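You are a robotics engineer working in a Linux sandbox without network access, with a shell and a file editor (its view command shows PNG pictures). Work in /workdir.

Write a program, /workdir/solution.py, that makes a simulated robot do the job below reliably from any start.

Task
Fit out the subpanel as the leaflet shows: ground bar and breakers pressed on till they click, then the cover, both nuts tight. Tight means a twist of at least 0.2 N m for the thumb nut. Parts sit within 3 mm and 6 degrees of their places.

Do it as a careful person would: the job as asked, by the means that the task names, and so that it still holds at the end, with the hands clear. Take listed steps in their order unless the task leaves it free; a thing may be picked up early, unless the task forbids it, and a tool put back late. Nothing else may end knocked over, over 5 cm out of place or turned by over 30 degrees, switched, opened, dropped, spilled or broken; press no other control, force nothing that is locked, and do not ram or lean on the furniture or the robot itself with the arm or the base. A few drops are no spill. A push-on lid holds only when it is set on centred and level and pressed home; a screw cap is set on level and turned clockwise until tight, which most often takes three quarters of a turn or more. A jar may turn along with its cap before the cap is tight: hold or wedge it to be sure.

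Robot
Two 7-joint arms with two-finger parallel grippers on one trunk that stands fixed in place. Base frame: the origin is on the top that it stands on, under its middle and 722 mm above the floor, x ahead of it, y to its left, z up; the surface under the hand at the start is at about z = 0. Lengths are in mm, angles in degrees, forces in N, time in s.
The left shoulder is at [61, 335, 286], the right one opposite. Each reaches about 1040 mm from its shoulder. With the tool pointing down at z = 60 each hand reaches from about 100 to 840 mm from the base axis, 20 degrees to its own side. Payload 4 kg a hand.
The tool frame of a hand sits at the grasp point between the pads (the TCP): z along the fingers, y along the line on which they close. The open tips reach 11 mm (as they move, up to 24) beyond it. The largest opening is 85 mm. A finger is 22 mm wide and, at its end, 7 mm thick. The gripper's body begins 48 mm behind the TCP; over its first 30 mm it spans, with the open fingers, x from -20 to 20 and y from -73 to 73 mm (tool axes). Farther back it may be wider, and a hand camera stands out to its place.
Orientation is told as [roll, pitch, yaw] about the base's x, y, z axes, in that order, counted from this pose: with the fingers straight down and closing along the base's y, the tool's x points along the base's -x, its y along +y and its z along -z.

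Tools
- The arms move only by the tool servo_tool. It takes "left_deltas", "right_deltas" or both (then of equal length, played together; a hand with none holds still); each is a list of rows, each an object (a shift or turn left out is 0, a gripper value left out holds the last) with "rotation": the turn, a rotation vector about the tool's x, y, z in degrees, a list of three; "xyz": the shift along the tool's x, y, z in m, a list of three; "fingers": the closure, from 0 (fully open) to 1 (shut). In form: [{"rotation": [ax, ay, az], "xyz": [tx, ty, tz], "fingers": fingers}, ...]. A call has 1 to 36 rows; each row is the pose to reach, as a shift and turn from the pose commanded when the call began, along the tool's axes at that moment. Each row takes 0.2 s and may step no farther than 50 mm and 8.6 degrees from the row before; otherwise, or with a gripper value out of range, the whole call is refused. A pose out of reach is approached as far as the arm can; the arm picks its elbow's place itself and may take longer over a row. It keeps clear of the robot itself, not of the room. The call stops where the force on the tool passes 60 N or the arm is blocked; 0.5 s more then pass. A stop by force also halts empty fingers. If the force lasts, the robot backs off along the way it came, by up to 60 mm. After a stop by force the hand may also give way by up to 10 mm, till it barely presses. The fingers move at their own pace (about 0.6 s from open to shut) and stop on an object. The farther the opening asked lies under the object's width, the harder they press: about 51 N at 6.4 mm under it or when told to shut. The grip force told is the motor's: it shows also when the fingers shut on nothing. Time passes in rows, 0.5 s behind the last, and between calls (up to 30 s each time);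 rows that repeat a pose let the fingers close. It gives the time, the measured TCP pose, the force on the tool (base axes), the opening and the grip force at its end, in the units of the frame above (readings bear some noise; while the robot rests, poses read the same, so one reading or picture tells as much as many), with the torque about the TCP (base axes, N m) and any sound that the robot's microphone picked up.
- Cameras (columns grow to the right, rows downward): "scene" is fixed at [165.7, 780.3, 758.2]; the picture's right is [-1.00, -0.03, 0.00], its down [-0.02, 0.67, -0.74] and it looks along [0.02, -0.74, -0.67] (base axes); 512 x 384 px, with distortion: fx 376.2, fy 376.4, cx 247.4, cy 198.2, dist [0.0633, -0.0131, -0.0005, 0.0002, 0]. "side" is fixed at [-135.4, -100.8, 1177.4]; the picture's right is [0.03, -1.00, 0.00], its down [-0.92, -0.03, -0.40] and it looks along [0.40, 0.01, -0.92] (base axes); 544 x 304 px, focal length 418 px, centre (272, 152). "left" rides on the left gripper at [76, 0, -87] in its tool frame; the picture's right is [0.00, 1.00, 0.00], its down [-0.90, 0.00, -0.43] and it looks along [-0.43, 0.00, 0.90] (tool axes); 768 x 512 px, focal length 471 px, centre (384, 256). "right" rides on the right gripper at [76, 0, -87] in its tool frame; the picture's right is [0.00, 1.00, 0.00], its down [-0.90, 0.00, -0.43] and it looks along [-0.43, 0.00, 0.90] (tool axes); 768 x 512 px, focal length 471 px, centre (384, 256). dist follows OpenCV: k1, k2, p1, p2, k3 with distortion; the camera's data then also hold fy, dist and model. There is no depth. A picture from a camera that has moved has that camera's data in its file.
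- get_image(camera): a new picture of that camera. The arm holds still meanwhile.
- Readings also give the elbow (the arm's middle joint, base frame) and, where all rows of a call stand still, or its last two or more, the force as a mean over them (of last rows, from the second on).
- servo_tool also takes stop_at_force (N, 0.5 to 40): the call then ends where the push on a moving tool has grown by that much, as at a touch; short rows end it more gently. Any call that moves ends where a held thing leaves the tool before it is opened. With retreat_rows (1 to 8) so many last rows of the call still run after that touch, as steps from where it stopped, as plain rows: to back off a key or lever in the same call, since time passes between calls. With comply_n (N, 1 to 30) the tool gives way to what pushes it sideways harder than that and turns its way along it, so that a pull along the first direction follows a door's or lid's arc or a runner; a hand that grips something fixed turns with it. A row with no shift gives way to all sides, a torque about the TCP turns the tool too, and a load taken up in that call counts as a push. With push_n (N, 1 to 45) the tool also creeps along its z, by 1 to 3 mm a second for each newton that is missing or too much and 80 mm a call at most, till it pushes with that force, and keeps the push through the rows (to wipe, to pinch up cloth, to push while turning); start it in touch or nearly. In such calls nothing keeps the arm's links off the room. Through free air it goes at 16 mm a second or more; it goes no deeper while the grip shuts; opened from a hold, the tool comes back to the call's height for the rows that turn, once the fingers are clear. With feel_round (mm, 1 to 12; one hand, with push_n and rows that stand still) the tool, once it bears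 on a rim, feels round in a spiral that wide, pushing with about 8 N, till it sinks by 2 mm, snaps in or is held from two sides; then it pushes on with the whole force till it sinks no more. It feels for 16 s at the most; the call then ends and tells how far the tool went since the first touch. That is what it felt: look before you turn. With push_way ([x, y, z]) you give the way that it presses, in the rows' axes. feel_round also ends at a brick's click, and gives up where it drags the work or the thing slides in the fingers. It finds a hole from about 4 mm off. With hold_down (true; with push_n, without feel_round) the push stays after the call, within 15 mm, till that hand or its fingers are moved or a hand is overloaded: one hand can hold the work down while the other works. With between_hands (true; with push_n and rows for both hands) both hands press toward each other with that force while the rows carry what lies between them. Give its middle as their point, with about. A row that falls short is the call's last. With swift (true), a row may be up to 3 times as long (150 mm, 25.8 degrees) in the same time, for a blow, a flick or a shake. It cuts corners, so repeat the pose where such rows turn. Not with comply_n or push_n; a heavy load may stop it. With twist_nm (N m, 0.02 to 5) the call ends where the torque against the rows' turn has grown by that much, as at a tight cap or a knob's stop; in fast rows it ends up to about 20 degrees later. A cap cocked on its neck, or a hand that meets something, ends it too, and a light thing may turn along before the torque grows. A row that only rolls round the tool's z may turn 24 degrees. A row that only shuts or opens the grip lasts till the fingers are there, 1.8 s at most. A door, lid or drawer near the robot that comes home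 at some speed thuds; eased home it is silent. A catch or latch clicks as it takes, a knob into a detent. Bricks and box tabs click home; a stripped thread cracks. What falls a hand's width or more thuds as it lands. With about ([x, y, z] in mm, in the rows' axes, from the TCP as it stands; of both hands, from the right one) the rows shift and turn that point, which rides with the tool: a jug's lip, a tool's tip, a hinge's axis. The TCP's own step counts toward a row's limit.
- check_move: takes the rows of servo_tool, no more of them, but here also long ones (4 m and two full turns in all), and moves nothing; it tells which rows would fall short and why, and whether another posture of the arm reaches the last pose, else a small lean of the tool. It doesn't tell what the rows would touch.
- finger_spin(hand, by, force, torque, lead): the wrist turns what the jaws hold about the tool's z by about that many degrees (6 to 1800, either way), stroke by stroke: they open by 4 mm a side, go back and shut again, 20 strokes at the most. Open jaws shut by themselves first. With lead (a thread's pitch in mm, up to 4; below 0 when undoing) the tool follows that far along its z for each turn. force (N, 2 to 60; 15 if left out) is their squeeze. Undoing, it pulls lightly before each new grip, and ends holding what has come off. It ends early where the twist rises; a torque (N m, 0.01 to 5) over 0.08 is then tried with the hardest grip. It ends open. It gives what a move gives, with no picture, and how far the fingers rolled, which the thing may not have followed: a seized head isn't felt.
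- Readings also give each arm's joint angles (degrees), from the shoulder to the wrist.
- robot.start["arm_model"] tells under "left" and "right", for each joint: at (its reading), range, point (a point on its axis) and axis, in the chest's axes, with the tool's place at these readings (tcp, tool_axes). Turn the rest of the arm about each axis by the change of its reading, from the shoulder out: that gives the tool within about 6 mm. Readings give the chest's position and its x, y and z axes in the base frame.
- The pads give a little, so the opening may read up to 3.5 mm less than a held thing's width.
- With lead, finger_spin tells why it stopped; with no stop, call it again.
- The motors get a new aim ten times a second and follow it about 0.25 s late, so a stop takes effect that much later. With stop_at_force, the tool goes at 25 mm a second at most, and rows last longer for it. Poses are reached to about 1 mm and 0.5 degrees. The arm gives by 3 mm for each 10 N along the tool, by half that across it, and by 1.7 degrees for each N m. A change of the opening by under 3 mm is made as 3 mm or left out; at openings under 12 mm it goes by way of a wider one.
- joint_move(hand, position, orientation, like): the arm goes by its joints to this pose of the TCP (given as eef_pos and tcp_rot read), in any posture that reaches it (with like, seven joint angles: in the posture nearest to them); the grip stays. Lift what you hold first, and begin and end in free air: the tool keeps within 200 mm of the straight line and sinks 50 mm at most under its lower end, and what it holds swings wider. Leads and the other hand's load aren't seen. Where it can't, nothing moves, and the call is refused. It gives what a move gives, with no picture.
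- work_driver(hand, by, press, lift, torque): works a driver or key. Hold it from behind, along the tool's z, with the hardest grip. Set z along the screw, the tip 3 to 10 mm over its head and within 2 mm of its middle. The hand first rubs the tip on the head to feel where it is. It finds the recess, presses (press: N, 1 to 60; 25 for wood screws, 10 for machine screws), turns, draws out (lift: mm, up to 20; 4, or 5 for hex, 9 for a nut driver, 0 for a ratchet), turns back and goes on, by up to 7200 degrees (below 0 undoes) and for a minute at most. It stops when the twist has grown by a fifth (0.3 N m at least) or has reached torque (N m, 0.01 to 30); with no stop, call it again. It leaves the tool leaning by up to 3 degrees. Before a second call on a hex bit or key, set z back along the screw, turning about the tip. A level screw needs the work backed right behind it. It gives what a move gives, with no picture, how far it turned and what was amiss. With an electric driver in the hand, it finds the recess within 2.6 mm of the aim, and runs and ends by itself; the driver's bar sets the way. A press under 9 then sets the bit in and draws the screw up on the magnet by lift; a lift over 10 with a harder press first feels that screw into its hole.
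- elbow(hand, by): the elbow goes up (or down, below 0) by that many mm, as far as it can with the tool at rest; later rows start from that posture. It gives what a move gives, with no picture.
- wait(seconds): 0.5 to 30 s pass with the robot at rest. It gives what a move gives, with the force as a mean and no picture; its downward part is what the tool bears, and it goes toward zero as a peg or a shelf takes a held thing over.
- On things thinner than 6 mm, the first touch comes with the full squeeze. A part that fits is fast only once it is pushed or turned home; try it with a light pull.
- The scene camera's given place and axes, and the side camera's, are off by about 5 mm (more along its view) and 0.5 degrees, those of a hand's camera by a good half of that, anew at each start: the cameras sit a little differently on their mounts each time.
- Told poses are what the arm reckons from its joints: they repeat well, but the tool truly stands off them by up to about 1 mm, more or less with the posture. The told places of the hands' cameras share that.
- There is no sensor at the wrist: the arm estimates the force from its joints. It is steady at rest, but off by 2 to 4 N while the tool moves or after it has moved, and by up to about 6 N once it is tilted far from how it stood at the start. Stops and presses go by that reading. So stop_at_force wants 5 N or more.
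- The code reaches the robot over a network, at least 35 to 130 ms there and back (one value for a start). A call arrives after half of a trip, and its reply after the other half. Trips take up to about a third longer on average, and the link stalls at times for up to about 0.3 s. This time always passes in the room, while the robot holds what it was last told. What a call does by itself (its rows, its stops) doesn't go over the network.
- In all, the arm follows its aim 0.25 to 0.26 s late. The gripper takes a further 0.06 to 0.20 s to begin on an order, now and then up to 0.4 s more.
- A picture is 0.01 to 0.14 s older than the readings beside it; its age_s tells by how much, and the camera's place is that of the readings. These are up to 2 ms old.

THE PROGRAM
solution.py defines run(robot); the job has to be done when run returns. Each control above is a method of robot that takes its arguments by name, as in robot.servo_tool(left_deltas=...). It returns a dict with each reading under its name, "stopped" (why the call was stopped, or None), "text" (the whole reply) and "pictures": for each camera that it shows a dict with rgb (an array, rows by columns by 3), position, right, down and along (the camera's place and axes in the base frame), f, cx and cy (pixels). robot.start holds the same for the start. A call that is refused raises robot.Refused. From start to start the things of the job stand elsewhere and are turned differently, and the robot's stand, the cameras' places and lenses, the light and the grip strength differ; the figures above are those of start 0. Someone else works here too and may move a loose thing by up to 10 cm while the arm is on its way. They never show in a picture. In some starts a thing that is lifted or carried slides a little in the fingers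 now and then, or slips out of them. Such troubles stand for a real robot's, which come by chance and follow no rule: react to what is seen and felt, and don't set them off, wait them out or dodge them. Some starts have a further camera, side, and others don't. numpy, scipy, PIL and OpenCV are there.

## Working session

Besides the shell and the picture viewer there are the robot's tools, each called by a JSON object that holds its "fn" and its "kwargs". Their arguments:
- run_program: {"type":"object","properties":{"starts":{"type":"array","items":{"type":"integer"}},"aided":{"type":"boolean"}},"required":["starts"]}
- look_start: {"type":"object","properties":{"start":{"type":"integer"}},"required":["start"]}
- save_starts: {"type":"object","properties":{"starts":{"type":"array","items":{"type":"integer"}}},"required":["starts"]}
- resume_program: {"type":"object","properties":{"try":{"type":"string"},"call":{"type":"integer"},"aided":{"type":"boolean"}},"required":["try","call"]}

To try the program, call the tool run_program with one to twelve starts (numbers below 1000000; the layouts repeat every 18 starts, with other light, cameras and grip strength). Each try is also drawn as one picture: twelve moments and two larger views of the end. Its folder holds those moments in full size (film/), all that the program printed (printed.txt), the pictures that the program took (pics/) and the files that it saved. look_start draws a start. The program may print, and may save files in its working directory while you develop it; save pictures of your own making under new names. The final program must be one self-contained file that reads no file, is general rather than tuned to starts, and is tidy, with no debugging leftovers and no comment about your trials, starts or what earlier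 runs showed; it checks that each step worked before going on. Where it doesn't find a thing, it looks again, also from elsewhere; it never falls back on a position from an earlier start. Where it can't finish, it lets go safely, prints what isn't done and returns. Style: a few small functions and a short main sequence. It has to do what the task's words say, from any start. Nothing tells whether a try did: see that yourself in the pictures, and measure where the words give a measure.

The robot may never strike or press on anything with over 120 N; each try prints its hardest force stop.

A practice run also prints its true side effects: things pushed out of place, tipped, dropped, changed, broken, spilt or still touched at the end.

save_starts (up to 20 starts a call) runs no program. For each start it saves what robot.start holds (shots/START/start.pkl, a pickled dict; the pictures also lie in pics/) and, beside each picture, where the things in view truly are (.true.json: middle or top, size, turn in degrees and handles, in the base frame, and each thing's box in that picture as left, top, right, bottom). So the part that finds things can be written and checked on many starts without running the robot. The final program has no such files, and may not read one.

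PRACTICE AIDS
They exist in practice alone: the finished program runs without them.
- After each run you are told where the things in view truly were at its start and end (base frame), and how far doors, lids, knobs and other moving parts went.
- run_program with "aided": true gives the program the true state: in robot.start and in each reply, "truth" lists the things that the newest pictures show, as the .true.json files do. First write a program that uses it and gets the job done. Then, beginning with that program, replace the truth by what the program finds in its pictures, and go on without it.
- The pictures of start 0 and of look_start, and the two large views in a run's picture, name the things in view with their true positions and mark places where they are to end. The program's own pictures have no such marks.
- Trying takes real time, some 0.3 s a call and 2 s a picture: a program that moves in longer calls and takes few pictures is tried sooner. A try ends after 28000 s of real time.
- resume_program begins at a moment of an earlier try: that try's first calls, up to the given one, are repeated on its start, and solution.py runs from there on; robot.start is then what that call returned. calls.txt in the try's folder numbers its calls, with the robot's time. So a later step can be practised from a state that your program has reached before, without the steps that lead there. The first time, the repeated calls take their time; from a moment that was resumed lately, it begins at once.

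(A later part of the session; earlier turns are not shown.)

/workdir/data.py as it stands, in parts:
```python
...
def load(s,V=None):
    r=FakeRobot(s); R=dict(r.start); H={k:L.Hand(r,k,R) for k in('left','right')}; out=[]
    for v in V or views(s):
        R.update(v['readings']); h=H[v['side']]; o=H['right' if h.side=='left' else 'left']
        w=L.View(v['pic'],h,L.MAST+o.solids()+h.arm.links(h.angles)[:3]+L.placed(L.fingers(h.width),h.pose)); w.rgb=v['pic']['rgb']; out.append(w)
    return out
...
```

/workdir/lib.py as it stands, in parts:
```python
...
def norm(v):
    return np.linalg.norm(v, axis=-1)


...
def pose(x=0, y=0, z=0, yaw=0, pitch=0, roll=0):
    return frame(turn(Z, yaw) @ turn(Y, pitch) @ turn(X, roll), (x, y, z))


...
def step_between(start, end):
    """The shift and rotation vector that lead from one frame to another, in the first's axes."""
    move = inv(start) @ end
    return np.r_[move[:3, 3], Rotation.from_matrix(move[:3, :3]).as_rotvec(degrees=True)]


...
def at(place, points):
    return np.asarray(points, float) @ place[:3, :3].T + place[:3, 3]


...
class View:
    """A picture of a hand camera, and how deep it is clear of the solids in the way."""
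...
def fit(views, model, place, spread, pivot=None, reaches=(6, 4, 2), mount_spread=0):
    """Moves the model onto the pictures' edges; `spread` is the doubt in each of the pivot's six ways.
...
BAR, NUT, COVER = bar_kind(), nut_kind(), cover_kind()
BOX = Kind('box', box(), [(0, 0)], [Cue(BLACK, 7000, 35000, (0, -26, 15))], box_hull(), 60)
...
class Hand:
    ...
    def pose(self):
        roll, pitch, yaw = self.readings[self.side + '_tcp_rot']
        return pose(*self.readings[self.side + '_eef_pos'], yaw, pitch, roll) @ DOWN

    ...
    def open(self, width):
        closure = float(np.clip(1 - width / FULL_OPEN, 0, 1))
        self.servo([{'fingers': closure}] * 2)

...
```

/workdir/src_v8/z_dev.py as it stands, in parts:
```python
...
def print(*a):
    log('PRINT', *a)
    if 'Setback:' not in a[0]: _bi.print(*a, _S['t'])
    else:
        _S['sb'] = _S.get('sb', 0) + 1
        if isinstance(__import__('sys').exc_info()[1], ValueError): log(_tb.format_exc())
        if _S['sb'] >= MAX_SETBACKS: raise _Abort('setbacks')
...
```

{"fn": "run_program", "kwargs": {"starts": [2000,2001,2002,2003,2004,2005,2006,2007,2008,2009,2010,2011]}}

```text
start 2000: the program ran to its end; ended at 2357 s after 1061 calls; force stops 0; side effects: none; picture: runs/021_start2000/film.png
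truly, at the start (base frame, mm): panel cover middle [323.0, -477.0, 20.0], turned -75.0 degrees; forty amp breaker middle [496.0, 195.0, 25.0], turned 152.0 degrees; twenty amp breaker middle [286.0, 339.0, 12.0], turned -135.0 degrees; twenty amp breaker middle [429.0, 355.0, 12.0], turned 121.0 degrees; fifteen amp breaker middle [22.0, 109.0, 12.0], turned 8.0 degrees; twenty amp breaker middle [383.0, 7.0, 12.0], turned -90.0 degrees; fifteen amp breaker middle [387.0, 168.0, 12.0], turned 35.0 degrees; fifteen amp breaker middle [19.0, 217.0, 12.0], turned 81.0 degrees; ground bar middle [426.0, -118.0, 8.0], turned -32.0 degrees; thumb nut middle [116.0, 105.0, 9.0], turned 18.0 degrees; thumb nut middle [450.0, 66.0, 9.0], turned 160.0 degrees; subpanel leaflet middle [617.0, -196.0, 133.0], turned -85.0 degrees
truly, at the end (base frame, mm): panel cover middle [249.0, -130.0, 78.0], turned -90.0 degrees; forty amp breaker middle [224.0, -54.0, 53.0], turned -90.0 degrees; twenty amp breaker middle [224.0, -92.0, 53.0], turned -90.0 degrees; twenty amp breaker middle [224.0, -117.0, 53.0], turned -90.0 degrees; fifteen amp breaker middle [224.0, -193.0, 53.0], turned -90.0 degrees; twenty amp breaker middle [224.0, -168.0, 53.0], turned -90.0 degrees; fifteen amp breaker middle [224.0, -143.0, 53.0], turned -90.0 degrees; fifteen amp breaker middle [224.0, -219.0, 53.0], turned -90.0 degrees; ground bar middle [300.0, -130.0, 20.0], turned 90.0 degrees; thumb nut middle [250.0, -1.0, 77.0], turned -139.0 degrees; thumb nut middle [250.0, -259.0, 77.0], turned 66.0 degrees
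Setback: the fingers missed the ground bar.
Setback: the ground bar does not lie as expected.
Setback: the ground bar slipped out.
Setback: something is in the way on the bench.
Setback: the ground bar slipped out.
Setback: the 15 A breaker slipped out.
Setback: the 15 A breaker slipped out.
The subpanel is fitted out.

start 2001: the program ran to its end; ended at 1920 s after 886 calls; force stops 0; side effects: none; picture: runs/021_start2001/film.png
truly, at the start (base frame, mm): panel cover middle [318.0, -605.0, 21.0], turned 111.0 degrees; forty amp breaker middle [342.0, -53.0, 25.0], turned 137.0 degrees; twenty amp breaker middle [596.0, 36.0, 12.0], turned -62.0 degrees; twenty amp breaker middle [70.0, 108.0, 12.0], turned 163.0 degrees; fifteen amp breaker middle [470.0, -148.0, 12.0], turned -100.0 degrees; twenty amp breaker middle [91.0, -94.0, 12.0], turned 180.0 degrees; fifteen amp breaker middle [391.0, 87.0, 12.0], turned -105.0 degrees; fifteen amp breaker middle [240.0, 158.0, 12.0], turned -85.0 degrees; ground bar middle [241.0, 17.0, 8.0], turned 77.0 degrees; thumb nut middle [213.0, -102.0, 9.0], turned 123.0 degrees; thumb nut middle [462.0, -26.0, 9.0], turned -168.0 degrees; subpanel leaflet middle [669.0, -320.0, 133.0], turned -95.0 degrees; batten rest middle [327.0, -542.0, 6.0], turned -65.0 degrees
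truly, at the end (base frame, mm): panel cover middle [300.0, -280.0, 78.0], turned -90.0 degrees; forty amp breaker middle [274.0, -204.0, 53.0], turned -90.0 degrees; twenty amp breaker middle [274.0, -267.0, 53.0], turned -90.0 degrees; twenty amp breaker middle [274.0, -318.0, 53.0], turned -90.0 degrees; fifteen amp breaker middle [274.0, -293.0, 53.0], turned -90.0 degrees; twenty amp breaker middle [274.0, -242.0, 53.0], turned -90.0 degrees; fifteen amp breaker middle [274.0, -343.0, 53.0], turned -90.0 degrees; fifteen amp breaker middle [274.0, -369.0, 53.0], turned -90.0 degrees; ground bar middle [350.0, -280.0, 20.0], turned -90.0 degrees; thumb nut middle [300.0, -151.0, 77.0], turned 7.0 degrees; thumb nut middle [300.0, -409.0, 77.0], turned 20.0 degrees
The subpanel is fitted out.

start 2002: the program ran to its end; ended at 2091 s after 997 calls; force stops 0; side effects: none; picture: runs/021_start2002/film.png
truly, at the start (base frame, mm): panel cover middle [363.0, -372.0, 22.0], turned 3.0 degrees; forty amp breaker middle [474.0, 452.0, 25.0], turned 137.0 degrees; twenty amp breaker middle [470.0, 113.0, 12.0], turned -75.0 degrees; twenty amp breaker middle [449.0, -98.0, 12.0], turned -116.0 degrees; fifteen amp breaker middle [260.0, 275.0, 12.0], turned -22.0 degrees; twenty amp breaker middle [483.0, 319.0, 12.0], turned -29.0 degrees; fifteen amp breaker middle [602.0, 193.0, 12.0], turned 1.0 degrees; fifteen amp breaker middle [284.0, 445.0, 12.0], turned 27.0 degrees; ground bar middle [120.0, 205.0, 8.0], turned -124.0 degrees; thumb nut middle [276.0, 172.0, 9.0], turned -34.0 degrees; thumb nut middle [374.0, 125.0, 9.0], turned 112.0 degrees; subpanel leaflet middle [660.0, -93.0, 133.0], turned -86.0 degrees
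truly, at the end (base frame, mm): panel cover middle [300.0, -79.0, 78.0], turned -90.0 degrees; forty amp breaker middle [274.0, -4.0, 53.0], turned -90.0 degrees; twenty amp breaker middle [274.0, -67.0, 53.0], turned -90.0 degrees; twenty amp breaker middle [274.0, -42.0, 53.0], turned -90.0 degrees; fifteen amp breaker middle [274.0, -93.0, 53.0], turned -90.0 degrees; twenty amp breaker middle [274.0, -118.0, 53.0], turned -90.0 degrees; fifteen amp breaker middle [274.0, -144.0, 53.0], turned -90.0 degrees; fifteen amp breaker middle [274.0, -169.0, 53.0], turned -90.0 degrees; ground bar middle [350.0, -80.0, 20.0], turned -90.0 degrees; thumb nut middle [300.0, -209.0, 77.0], turned -170.0 degrees; thumb nut middle [300.0, 49.0, 77.0], turned -67.0 degrees
Setback: the ground bar slipped out.
Setback: the fingers missed the 40 A breaker.
Setback: the 40 A breaker does not lie as expected.
Setback: the 20 A breaker slipped out.
Setback: the 20 A breaker slipped out.
Setback: the 15 A breaker slipped out.
The subpanel is fitted out.

start 2003: the program ran to its end; ended at 1953 s after 885 calls; force stops 0; side effects: none; picture: runs/021_start2003/film.png
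truly, at the start (base frame, mm): panel cover middle [314.0, -499.0, 23.0], turned -176.0 degrees; forty amp breaker middle [157.0, 207.0, 25.0], turned 45.0 degrees; twenty amp breaker middle [524.0, 130.0, 12.0], turned 4.0 degrees; twenty amp breaker middle [381.0, 181.0, 12.0], turned 82.0 degrees; fifteen amp breaker middle [184.0, 61.0, 12.0], turned 117.0 degrees; twenty amp breaker middle [454.0, 2.0, 12.0], turned 159.0 degrees; fifteen amp breaker middle [313.0, 62.0, 12.0], turned -44.0 degrees; fifteen amp breaker middle [363.0, 301.0, 12.0], turned -34.0 degrees; ground bar middle [575.0, 246.0, 8.0], turned 158.0 degrees; thumb nut middle [191.0, 340.0, 9.0], turned 146.0 degrees; thumb nut middle [291.0, 161.0, 9.0], turned -36.0 degrees; subpanel leaflet middle [647.0, -232.0, 133.0], turned -91.0 degrees; batten rest middle [374.0, -449.0, 6.0], turned -78.0 degrees
truly, at the end (base frame, mm): panel cover middle [300.0, -179.0, 78.0], turned -90.0 degrees; forty amp breaker middle [274.0, -104.0, 53.0], turned -90.0 degrees; twenty amp breaker middle [274.0, -167.0, 53.0], turned -90.0 degrees; twenty amp breaker middle [274.0, -142.0, 53.0], turned -90.0 degrees; fifteen amp breaker middle [274.0, -243.0, 53.0], turned -90.0 degrees; twenty amp breaker middle [274.0, -218.0, 53.0], turned -90.0 degrees; fifteen amp breaker middle [274.0, -193.0, 53.0], turned -90.0 degrees; fifteen amp breaker middle [274.0, -269.0, 53.0], turned -90.0 degrees; ground bar middle [350.0, -180.0, 20.0], turned 90.0 degrees; thumb nut middle [300.0, -309.0, 77.0], turned 3.0 degrees; thumb nut middle [300.0, -51.0, 77.0], turned -138.0 degrees
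Setback: the fingers missed the 15 A breaker.
Setback: the 15 A breaker does not lie as expected.
The subpanel is fitted out.

start 2004: the program ran to its end; ended at 2062 s after 935 calls; force stops 0; side effects: none; picture: runs/021_start2004/film.png
truly, at the start (base frame, mm): panel cover middle [321.0, -248.0, 21.0], turned -78.0 degrees; forty amp breaker middle [410.0, 658.0, 25.0], turned -90.0 degrees; twenty amp breaker middle [264.0, 644.0, 12.0], turned -6.0 degrees; twenty amp breaker middle [105.0, 441.0, 12.0], turned -162.0 degrees; fifteen amp breaker middle [153.0, 557.0, 12.0], turned -74.0 degrees; twenty amp breaker middle [406.0, 392.0, 12.0], turned 167.0 degrees; fifteen amp breaker middle [110.0, 217.0, 12.0], turned -9.0 degrees; fifteen amp breaker middle [584.0, 408.0, 12.0], turned 88.0 degrees; ground bar middle [462.0, 125.0, 8.0], turned 43.0 degrees; thumb nut middle [165.0, 296.0, 9.0], turned -122.0 degrees; thumb nut middle [343.0, 310.0, 9.0], turned -4.0 degrees; subpanel leaflet middle [646.0, 62.0, 133.0], turned -90.0 degrees; batten rest middle [369.0, -195.0, 6.0], turned -81.0 degrees
truly, at the end (base frame, mm): panel cover middle [300.0, 121.0, 78.0], turned -90.0 degrees; forty amp breaker middle [274.0, 196.0, 53.0], turned -90.0 degrees; twenty amp breaker middle [274.0, 82.0, 53.0], turned -90.0 degrees; twenty amp breaker middle [274.0, 133.0, 53.0], turned -90.0 degrees; fifteen amp breaker middle [274.0, 107.0, 53.0], turned -90.0 degrees; twenty amp breaker middle [274.0, 158.0, 53.0], turned -90.0 degrees; fifteen amp breaker middle [274.0, 57.0, 53.0], turned -90.0 degrees; fifteen amp breaker middle [274.0, 31.0, 53.0], turned -90.0 degrees; ground bar middle [350.0, 120.0, 20.0],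 turned -90.0 degrees; thumb nut middle [300.0, -9.0, 77.0], turned 130.0 degrees; thumb nut middle [300.0, 249.0, 77.0], turned -116.0 degrees
Setback: there is no room to take the thumb nut this way.
The subpanel is fitted out.

start 2005: the program ran to its end; ended at 1805 s after 857 calls; force stops 0; side effects: none; picture: runs/021_start2005/film.png
truly, at the start (base frame, mm): panel cover middle [265.0, -302.0, 23.0], turned 106.0 degrees; forty amp breaker middle [355.0, 469.0, 25.0], turned -168.0 degrees; twenty amp breaker middle [528.0, 290.0, 12.0], turned -115.0 degrees; twenty amp breaker middle [260.0, 181.0, 37.0], turned -85.0 degrees; fifteen amp breaker middle [381.0, 353.0, 12.0], turned -52.0 degrees; twenty amp breaker middle [219.0, 408.0, 12.0], turned -23.0 degrees; fifteen amp breaker middle [477.0, 182.0, 12.0], turned 96.0 degrees; fifteen amp breaker middle [501.0, 106.0, 12.0], turned 173.0 degrees; ground bar middle [99.0, 179.0, 8.0], turned 126.0 degrees; thumb nut middle [275.0, 538.0, 9.0], turned -119.0 degrees; thumb nut middle [366.0, 234.0, 9.0], turned -19.0 degrees; subpanel leaflet middle [677.0, -49.0, 133.0], turned -89.0 degrees; batten rest middle [265.0, -236.0, 6.0], turned -106.0 degrees
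truly, at the end (base frame, mm): panel cover middle [299.0, 20.0, 78.0], turned -90.0 degrees; forty amp breaker middle [274.0, 96.0, 53.0], turned -90.0 degrees; twenty amp breaker middle [274.0, 58.0, 53.0], turned -90.0 degrees; twenty amp breaker middle [274.0, -18.0, 53.0], turned -90.0 degrees; fifteen amp breaker middle [274.0, -43.0, 53.0], turned -90.0 degrees; twenty amp breaker middle [274.0, 33.0, 53.0], turned -90.0 degrees; fifteen amp breaker middle [274.0, 7.0, 53.0], turned -90.0 degrees; fifteen amp breaker middle [274.0, -69.0, 53.0], turned -90.0 degrees; ground bar middle [350.0, 20.0, 20.0], turned 90.0 degrees; thumb nut middle [300.0, -109.0, 77.0], turned 122.0 degrees; thumb nut middle [300.0, 149.0, 77.0], turned -109.0 degrees
The subpanel is fitted out.

start 2006: the program ran to its end; ended at 2203 s after 1017 calls; force stops 0; side effects: none; picture: runs/021_start2006/film.png
truly, at the start (base frame, mm): panel cover middle [881.0, -68.0, 19.0], turned 3.0 degrees; forty amp breaker middle [183.0, -45.0, 25.0], turned -110.0 degrees; twenty amp breaker middle [118.0, -202.0, 12.0], turned 167.0 degrees; twenty amp breaker middle [406.0, -226.0, 12.0], turned -66.0 degrees; fifteen amp breaker middle [575.0, 152.0, 12.0], turned -109.0 degrees; twenty amp breaker middle [375.0, 65.0, 12.0], turned -83.0 degrees; fifteen amp breaker middle [112.0, 202.0, 12.0], turned -68.0 degrees; fifteen amp breaker middle [368.0, 339.0, 12.0], turned 90.0 degrees; ground bar middle [253.0, 99.0, 8.0], turned 159.0 degrees; thumb nut middle [98.0, 10.0, 9.0], turned -92.0 degrees; thumb nut middle [80.0, -117.0, 9.0], turned 165.0 degrees; subpanel leaflet middle [651.0, 336.0, 133.0], turned -4.0 degrees
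truly, at the end (base frame, mm): panel cover middle [580.0, -1.0, 78.0], turned 0.0 degrees; forty amp breaker middle [504.0, -26.0, 53.0], turned 0.0 degrees; twenty amp breaker middle [567.0, -26.0, 53.0], turned 0.0 degrees; twenty amp breaker middle [542.0, -26.0, 53.0], turned 0.0 degrees; fifteen amp breaker middle [593.0, -26.0, 53.0], turned 0.0 degrees; twenty amp breaker middle [618.0, -26.0, 53.0], turned 0.0 degrees; fifteen amp breaker middle [669.0, -26.0, 53.0], turned 0.0 degrees; fifteen amp breaker middle [643.0, -26.0, 53.0], turned 0.0 degrees; ground bar middle [580.0, 50.0, 20.0], turned 180.0 degrees; thumb nut middle [709.0, 0.0, 77.0], turned -131.0 degrees; thumb nut middle [451.0, 0.0, 77.0], turned 133.0 degrees
Setback: the ground bar slipped out.
Setback: the fingers missed the 15 A breaker.
Setback: the 15 A breaker does not lie as expected.
Setback: the 15 A breaker slipped out.
The subpanel is fitted out.

start 2007: the program ran to its end; ended at 2578 s after 1164 calls; force stops 0; side effects: none; picture: runs/021_start2007/film.png
truly, at the start (base frame, mm): panel cover middle [297.0, -412.0, 24.0], turned -159.0 degrees; forty amp breaker middle [211.0, 356.0, 25.0], turned 167.0 degrees; twenty amp breaker middle [333.0, 407.0, 12.0], turned -6.0 degrees; twenty amp breaker middle [477.0, -195.0, 12.0], turned -126.0 degrees; fifteen amp breaker middle [218.0, 219.0, 12.0], turned -20.0 degrees; twenty amp breaker middle [515.0, 177.0, 12.0], turned 83.0 degrees; fifteen amp breaker middle [486.0, 77.0, 12.0], turned 4.0 degrees; fifteen amp breaker middle [382.0, 184.0, 12.0], turned 76.0 degrees; ground bar middle [163.0, 72.0, 8.0], turned -50.0 degrees; thumb nut middle [326.0, 292.0, 9.0], turned 165.0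 degrees; thumb nut middle [298.0, 150.0, 9.0], turned 164.0 degrees; subpanel leaflet middle [678.0, -39.0, 133.0], turned -91.0 degrees
truly, at the end (base frame, mm): panel cover middle [300.0, -80.0, 78.0], turned -90.0 degrees; forty amp breaker middle [274.0, -4.0, 53.0], turned -90.0 degrees; twenty amp breaker middle [274.0, -118.0, 53.0], turned -90.0 degrees; twenty amp breaker middle [274.0, -42.0, 53.0], turned -90.0 degrees; fifteen amp breaker middle [274.0, -169.0, 53.0], turned -90.0 degrees; twenty amp breaker middle [274.0, -67.0, 53.0], turned -90.0 degrees; fifteen amp breaker middle [274.0, -93.0, 53.0], turned -90.0 degrees; fifteen amp breaker middle [274.0, -143.0, 53.0], turned -90.0 degrees; ground bar middle [350.0, -80.0, 20.0], turned -90.0 degrees; thumb nut middle [300.0, -209.0, 77.0], turned 9.0 degrees; thumb nut middle [300.0, 49.0, 77.0], turned 9.0 degrees
Setback: the ground bar slipped out.
Setback: the ground bar slipped out.
Setback: the 40 A breaker slipped out.
Setback: the 20 A breaker slipped out.
Setback: the 20 A breaker slipped out.
Setback: the 20 A breaker slipped out.
The subpanel is fitted out.

start 2008: the program ran to its end; ended at 1993 s after 940 calls; force stops 0; side effects: none; picture: runs/021_start2008/film.png
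truly, at the start (base frame, mm): panel cover middle [486.0, -492.0, 24.0], turned -95.0 degrees; forty amp breaker middle [-36.0, 166.0, 25.0], turned 164.0 degrees; twenty amp breaker middle [305.0, 202.0, 12.0], turned -137.0 degrees; twenty amp breaker middle [181.0, 114.0, 12.0], turned -70.0 degrees; fifteen amp breaker middle [134.0, -15.0, 12.0], turned -166.0 degrees; twenty amp breaker middle [428.0, -64.0, 12.0], turned 72.0 degrees; fifteen amp breaker middle [106.0, 208.0, 12.0], turned -17.0 degrees; fifteen amp breaker middle [-81.0, -115.0, 12.0], turned -25.0 degrees; ground bar middle [318.0, 64.0, 8.0], turned -31.0 degrees; thumb nut middle [267.0, 1.0, 9.0], turned -61.0 degrees; thumb nut middle [130.0, -166.0, 9.0], turned 159.0 degrees; subpanel leaflet middle [650.0, 10.0, 133.0], turned -47.0 degrees; batten rest middle [502.0, -457.0, 6.0], turned -53.0 degrees
truly, at the end (base frame, mm): panel cover middle [339.0, -198.0, 78.0], turned -45.0 degrees; forty amp breaker middle [267.0, -162.0, 53.0], turned -45.0 degrees; twenty amp breaker middle [348.0, -243.0, 53.0], turned -45.0 degrees; twenty amp breaker middle [312.0, -207.0, 53.0], turned -45.0 degrees; fifteen amp breaker middle [330.0, -225.0, 53.0], turned -45.0 degrees; twenty amp breaker middle [294.0, -189.0, 53.0], turned -45.0 degrees; fifteen amp breaker middle [384.0, -279.0, 53.0], turned -45.0 degrees; fifteen amp breaker middle [366.0, -261.0, 53.0], turned -45.0 degrees; ground bar middle [375.0, -163.0, 20.0], turned -45.0 degrees; thumb nut middle [431.0, -289.0, 77.0], turned -152.0 degrees; thumb nut middle [248.0, -107.0, 77.0], turned 58.0 degrees
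Setback: the fingers missed the 20 A breaker.
Setback: the 20 A breaker does not lie as expected.
The subpanel is fitted out.

start 2009: the program ran to its end; ended at 1856 s after 851 calls; force stops 0; side effects: none; picture: runs/021_start2009/film.png
truly, at the start (base frame, mm): panel cover middle [268.0, -649.0, 21.0], turned -54.0 degrees; forty amp breaker middle [261.0, 68.0, 25.0], turned -83.0 degrees; twenty amp breaker middle [148.0, 201.0, 12.0], turned 95.0 degrees; twenty amp breaker middle [369.0, 27.0, 12.0], turned 141.0 degrees; fifteen amp breaker middle [159.0, 71.0, 12.0], turned 89.0 degrees; twenty amp breaker middle [450.0, 231.0, 12.0], turned -21.0 degrees; fifteen amp breaker middle [452.0, -319.0, 12.0], turned -146.0 degrees; fifteen amp breaker middle [536.0, 109.0, 12.0], turned 104.0 degrees; ground bar middle [459.0, -115.0, 8.0], turned -55.0 degrees; thumb nut middle [133.0, -90.0, 9.0], turned 67.0 degrees; thumb nut middle [486.0, -4.0, 9.0], turned -22.0 degrees; subpanel leaflet middle [665.0, -306.0, 133.0], turned -94.0 degrees; batten rest middle [338.0, -577.0, 6.0], turned -94.0 degrees
truly, at the end (base frame, mm): panel cover middle [299.0, -280.0, 78.0], turned -90.0 degrees; forty amp breaker middle [274.0, -204.0, 53.0], turned -90.0 degrees; twenty amp breaker middle [274.0, -267.0, 53.0], turned -90.0 degrees; twenty amp breaker middle [274.0, -242.0, 53.0], turned -90.0 degrees; fifteen amp breaker middle [274.0, -343.0, 53.0], turned -90.0 degrees; twenty amp breaker middle [274.0, -318.0, 53.0], turned -90.0 degrees; fifteen amp breaker middle [274.0, -293.0, 53.0], turned -90.0 degrees; fifteen amp breaker middle [274.0, -369.0, 53.0], turned -90.0 degrees; ground bar middle [350.0, -280.0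, 20.0], turned -90.0 degrees; thumb nut middle [300.0, -151.0, 77.0], turned -110.0 degrees; thumb nut middle [300.0, -409.0, 77.0], turned 163.0 degrees
The subpanel is fitted out.

start 2010: the program ran to its end; ended at 1867 s after 893 calls; force stops 0; side effects: none; picture: runs/021_start2010/film.png
truly, at the start (base frame, mm): panel cover middle [282.0, -515.0, 22.0], turned -28.0 degrees; forty amp breaker middle [346.0, 332.0, 25.0], turned 7.0 degrees; twenty amp breaker middle [150.0, 170.0, 12.0], turned 159.0 degrees; twenty amp breaker middle [169.0, -128.0, 37.0], turned -2.0 degrees; fifteen amp breaker middle [472.0, 81.0, 12.0], turned -51.0 degrees; twenty amp breaker middle [324.0, 151.0, 12.0], turned -60.0 degrees; fifteen amp breaker middle [263.0, 85.0, 37.0], turned -96.0 degrees; fifteen amp breaker middle [172.0, 357.0, 12.0], turned 175.0 degrees; ground bar middle [519.0, 295.0, 8.0], turned -136.0 degrees; thumb nut middle [348.0, 420.0, 9.0], turned 133.0 degrees; thumb nut middle [227.0, 261.0, 9.0], turned 174.0 degrees; subpanel leaflet middle [659.0, -117.0, 133.0], turned -95.0 degrees
truly, at the end (base frame, mm): panel cover middle [299.0, -81.0, 78.0], turned -90.0 degrees; forty amp breaker middle [274.0, -4.0, 53.0], turned -90.0 degrees; twenty amp breaker middle [274.0, -118.0, 53.0], turned -90.0 degrees; twenty amp breaker middle [274.0, -42.0, 53.0], turned -90.0 degrees; fifteen amp breaker middle [274.0, -169.0, 53.0], turned -90.0 degrees; twenty amp breaker middle [274.0, -67.0, 53.0], turned -90.0 degrees; fifteen amp breaker middle [274.0, -93.0, 53.0], turned -90.0 degrees; fifteen amp breaker middle [274.0, -144.0, 53.0], turned -90.0 degrees; ground bar middle [350.0, -80.0, 20.0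], turned 90.0 degrees; thumb nut middle [300.0, -209.0, 77.0], turned 11.0 degrees; thumb nut middle [300.0, 49.0, 77.0], turned 7.0 degrees
Setback: the ground bar slipped out.
Setback: the 20 A breaker slipped out.
Setback: the 20 A breaker slipped out.
Setback: the 20 A breaker slipped out.
Setback: the 15 A breaker slipped out.
Setback: the cover slipped out.
The subpanel is fitted out.

start 2011: the program ran to its end; ended at 2532 s after 1103 calls; force stops 0; side effects: none; picture: runs/021_start2011/film.png
truly, at the start (base frame, mm): panel cover middle [320.0, -398.0, 24.0], turned 38.0 degrees; forty amp breaker middle [288.0, 469.0, 25.0], turned -85.0 degrees; twenty amp breaker middle [237.0, 353.0, 12.0], turned 34.0 degrees; twenty amp breaker middle [202.0, 104.0, 37.0], turned -82.0 degrees; fifteen amp breaker middle [97.0, 147.0, 12.0], turned 141.0 degrees; twenty amp breaker middle [456.0, -75.0, 12.0], turned -6.0 degrees; fifteen amp breaker middle [386.0, 204.0, 12.0], turned -33.0 degrees; fifteen amp breaker middle [431.0, 388.0, 12.0], turned 41.0 degrees; ground bar middle [565.0, 191.0, 8.0], turned -148.0 degrees; thumb nut middle [416.0, 55.0, 9.0], turned 140.0 degrees; thumb nut middle [282.0, 205.0, 9.0], turned 142.0 degrees; subpanel leaflet middle [655.0, -124.0, 133.0], turned -78.0 degrees; batten rest middle [376.0, -343.0, 6.0], turned -85.0 degrees
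truly, at the end (base frame, mm): panel cover middle [299.0, -79.0, 78.0], turned -90.0 degrees; forty amp breaker middle [274.0, -4.0, 53.0], turned -90.0 degrees; twenty amp breaker middle [274.0, -118.0, 53.0], turned -90.0 degrees; twenty amp breaker middle [274.0, -42.0, 53.0], turned -90.0 degrees; fifteen amp breaker middle [274.0, -143.0, 53.0], turned -90.0 degrees; twenty amp breaker middle [274.0, -67.0, 53.0], turned -90.0 degrees; fifteen amp breaker middle [274.0, -93.0, 53.0], turned -90.0 degrees; fifteen amp breaker middle [274.0, -169.0, 53.0], turned -90.0 degrees; thumb nut middle [300.0, 49.0, 77.0], turned 13.0 degrees; thumb nut middle [300.0, -209.0, 77.0], turned -36.0 degrees
Setback: the ground bar slipped out.
Setback: the ground bar slipped out.
Setback: the 40 A breaker slipped out.
Setback: the 40 A breaker cannot be made out in the fingers.
Setback: the 40 A breaker slipped out.
Setback: the 40 A breaker sits askew in the fingers.
Setback: the 20 A breaker slipped out.
Setback: the 15 A breaker slipped out.
Setback: the thumb nut slipped out.
The subpanel is fitted out.
```

View /workdir/runs/021_start2011/film.png

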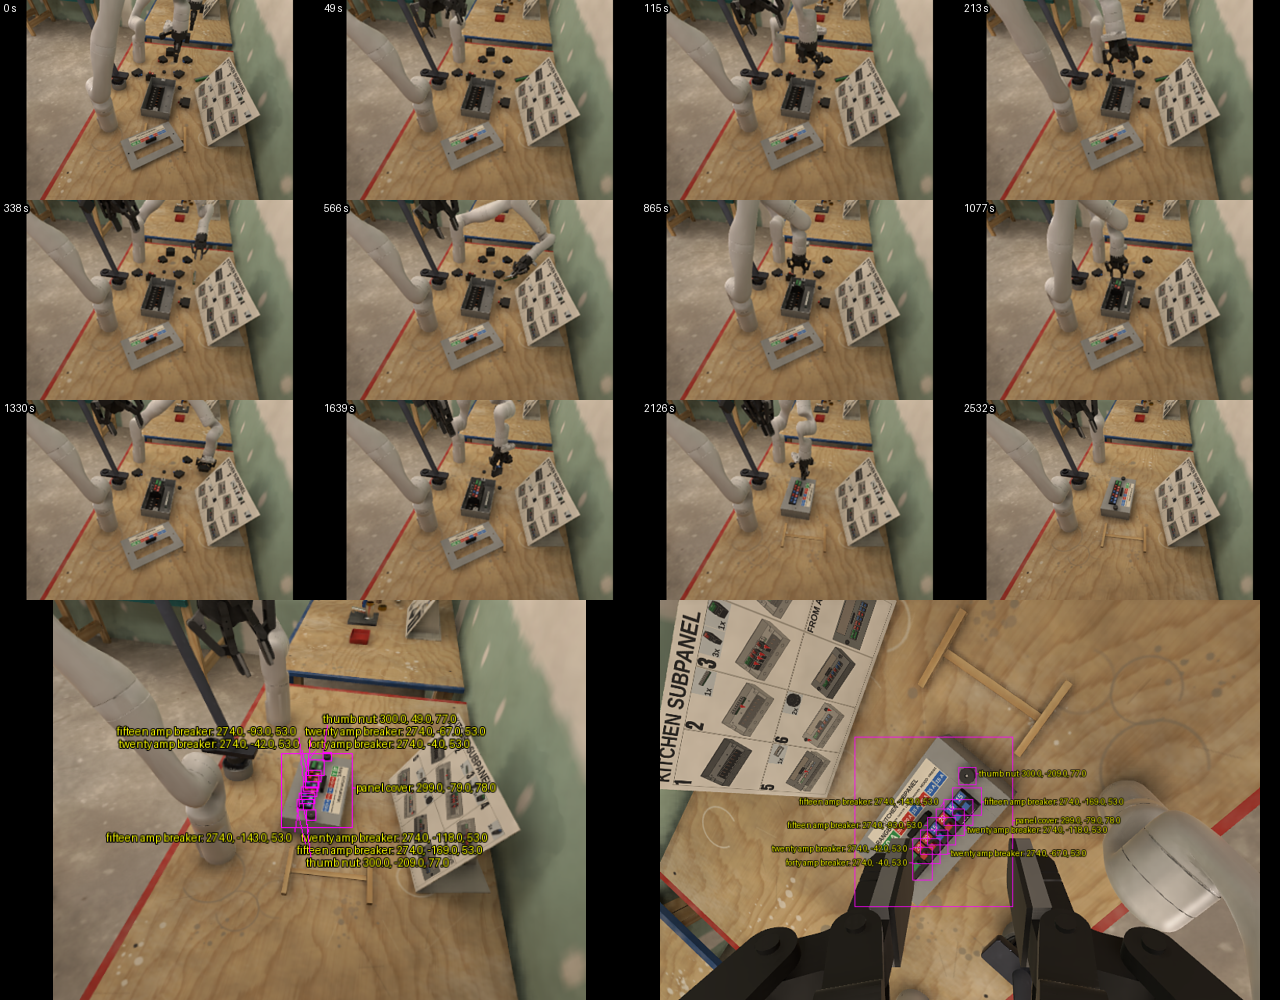

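```bash
cd /workdir; ls runs/021_start2011 runs/021_start2011/film; ls runs/021_start2011/pics | wc -l; head -c 1200 runs/021_start2011/calls.txt; echo; grep -ciE "snap|pop|thud|crack" runs/021_start2011/calls.txt
```

```text
runs/021_start2011:
calls.txt
film
film.png
pics
printed.txt
solution.py

runs/021_start2011/film:
00_0s.png
01_49s.png
02_115s.png
03_213s.png
04_338s.png
05_566s.png
06_865s.png
07_1077s.png
08_1330s.png
09_1639s.png
10_2126s.png
11_2532s.png
256
1 1.6 s servo_tool
2 3.3 s servo_tool
3 6.0 s joint_move
4 9.0 s joint_move
5 11.8 s joint_move
6 12.0 s get_image
7 15.9 s joint_move
8 16.0 s get_image
9 17.9 s joint_move
10 21.1 s joint_move
11 24.4 s joint_move
12 27.5 s joint_move
13 30.7 s joint_move
14 31.9 s joint_move
15 32.1 s get_image
16 34.0 s joint_move
17 37.0 s joint_move
18 38.1 s joint_move
19 38.2 s get_image
20 39.8 s joint_move
21 42.9 s joint_move
22 46.1 s joint_move
23 49.4 s joint_move
24 50.6 s joint_move
25 50.7 s get_image
26 52.8 s joint_move
27 55.3 s joint_move
28 56.6 s joint_move
29 58.8 s joint_move
30 59.0 s get_image
31 62.9 s joint_move
32 63.0 s get_image
33 65.0 s joint_move
34 68.2 s joint_move
35 71.4 s joint_move
36 74.5 s joint_move
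37 77.7 s joint_move
38 79.0 s joint_move
39 79.1 s get_image
40 80.9 s joint_move
41 83.8 s joint_move
42 85.0 s joint_move
43 85.2 s get_image
44 86.6 s joint_move
45 89.8 s joint_move
46 93.0 s joint_move
47 96.3 s joint_move
48 97.5 s joint_move
49 97.6 s get_image
50 100.8 s joint_move
51 104.5 s joint_move
52 108.0 s joint_move
53 111.6 s joint_move
54 115.2 s joint_move
55 115.3 s get_image
56 118.8 s joint_move
57 122.0 s joint_move
58 125.1 s joint_mo
0
```

```bash
cd /workdir; cat > t38.py <<'E'
import sys,json,glob,types,numpy as np,cv2
from PIL import Image
import lib as L
from lib import pose,at,inv,norm
run='runs/021_start2011'; box0=pose(300,-80,0,-90); seat=pose(0,50,4)
out=[]
for f in sorted(glob.glob(run+'/pics/*.png')):
    j=json.load(open(f[:-4]+'.json')) if glob.glob(f[:-4]+'.json') else None
    n=int(f.split('/')[-1].split('_')[0])
    if not j or 'position' not in j or not('left' in f or 'right' in f): continue
    pic=dict(j,rgb=np.array(Image.open(f).convert('RGB')))
    if n<60: continue
    P=np.array(pic['position']); a=np.array(pic['along']); m=at(box0@seat,(0,0,30))
    d=m-P
    if norm(d)<420 and a@d/norm(d)>.85 and -d[2]/norm(d)>.85: out.append((n,f,norm(d)))
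print([(n,int(d)) for n,f,d in out])
print(list(j.keys()))
E
python t38.py; ls runs/021_start2011/pics | tail -4
```

```text
[(73, 398), (81, 276), (83, 410), (89, 274), (94, 408), (96, 274), (104, 409), (108, 273), (281, 219), (380, 241), (385, 403), (388, 368), (390, 398), (408, 386), (410, 373), (412, 410), (450, 242), (487, 267), (524, 410), (595, 251), (677, 267), (736, 249), (922, 208)]
['position', 'right', 'down', 'along', 'f', 'cx', 'cy', 'age_s']
941_left.json
941_left.png
947_left.json
947_left.png
```

```bash
cd /workdir; cat >> t38.py <<'E'
hand=types.SimpleNamespace(mount=np.eye(4)); tiles=[]
for n,f,d in out:
    if n not in (412,524,677,736): continue
    j=json.load(open(f[:-4]+'.json')); rgb=np.array(Image.open(f).convert('RGB')); v=L.View(dict(j,rgb=rgb),hand,[])
    box,m1,_=L.fit([v],L.BOX.model,box0,(5,5,5,1,1,1),None,(10,6,3,2))
    bar,m2,_=L.fit([v],L.BAR.model,box@seat,(3,3,.5,1,1,2),None,(5,3,2))
    print(n,'bar against its seat',L.step_between(box@seat,bar).round(1),round(m1,2),round(m2,2))
    tiles.append(rgb)
Image.fromarray(np.vstack([np.hstack(tiles[:2]),np.hstack(tiles[2:4])])).resize((1280,853)).save('v/bar2011.png')
E
python t38.py | tail -n 4
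```

```text
412 bar against its seat [-0.1 -0.  -0.  -0.2  0.6 -0.2] 0.91 0.87
524 bar against its seat [ 0.3  0.8 -0.4  1.4 -0.8  0.1] 0.7 0.83
677 bar against its seat [-0.2 -0.  -0.  -0.6 -0.1 -0.3] 0.65 0.63
736 bar against its seat [ 0.4  0.  -0.7 -1.  -0.4 -0.4] 0.64 0.82
```

View /workdir/v/bar2011.png

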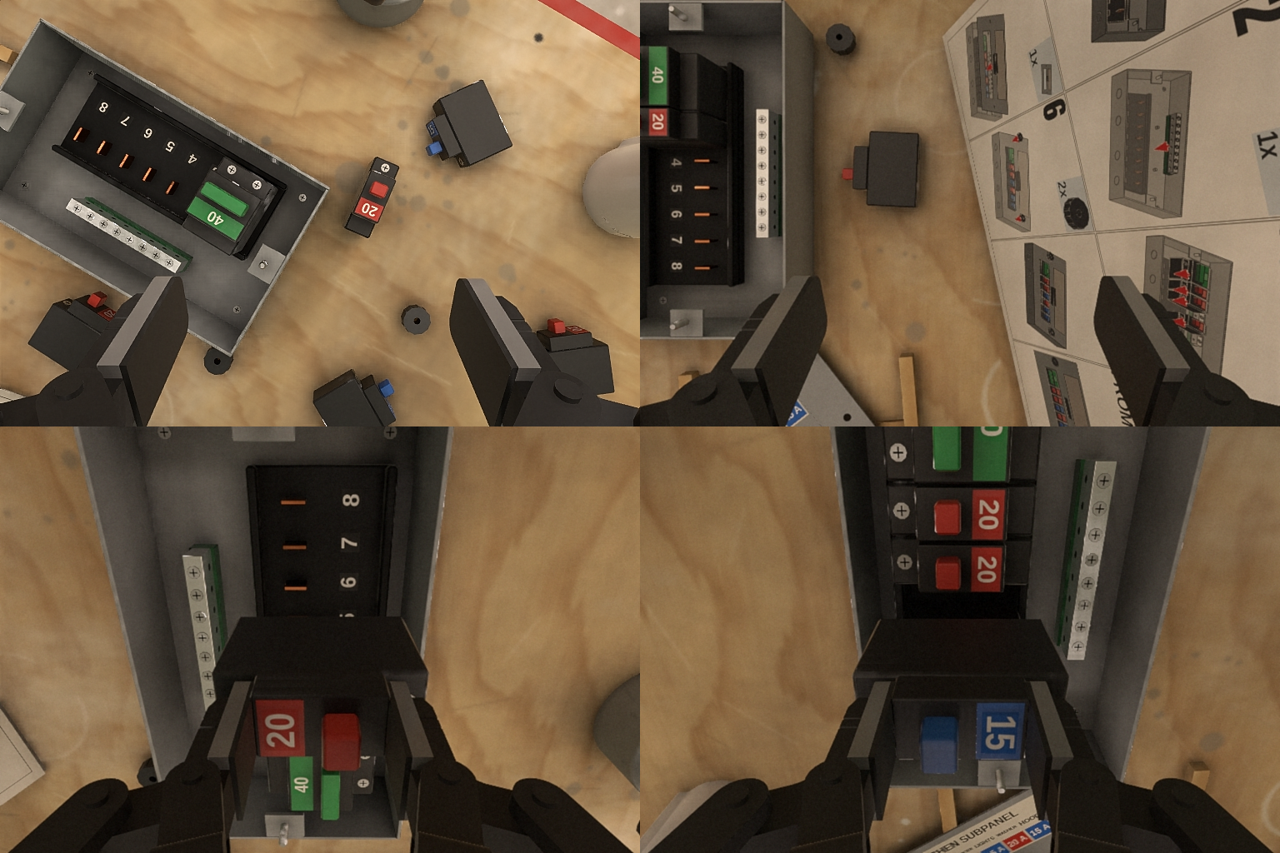

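```bash
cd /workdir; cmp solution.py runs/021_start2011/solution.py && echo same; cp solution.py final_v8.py
```

```text
same
```

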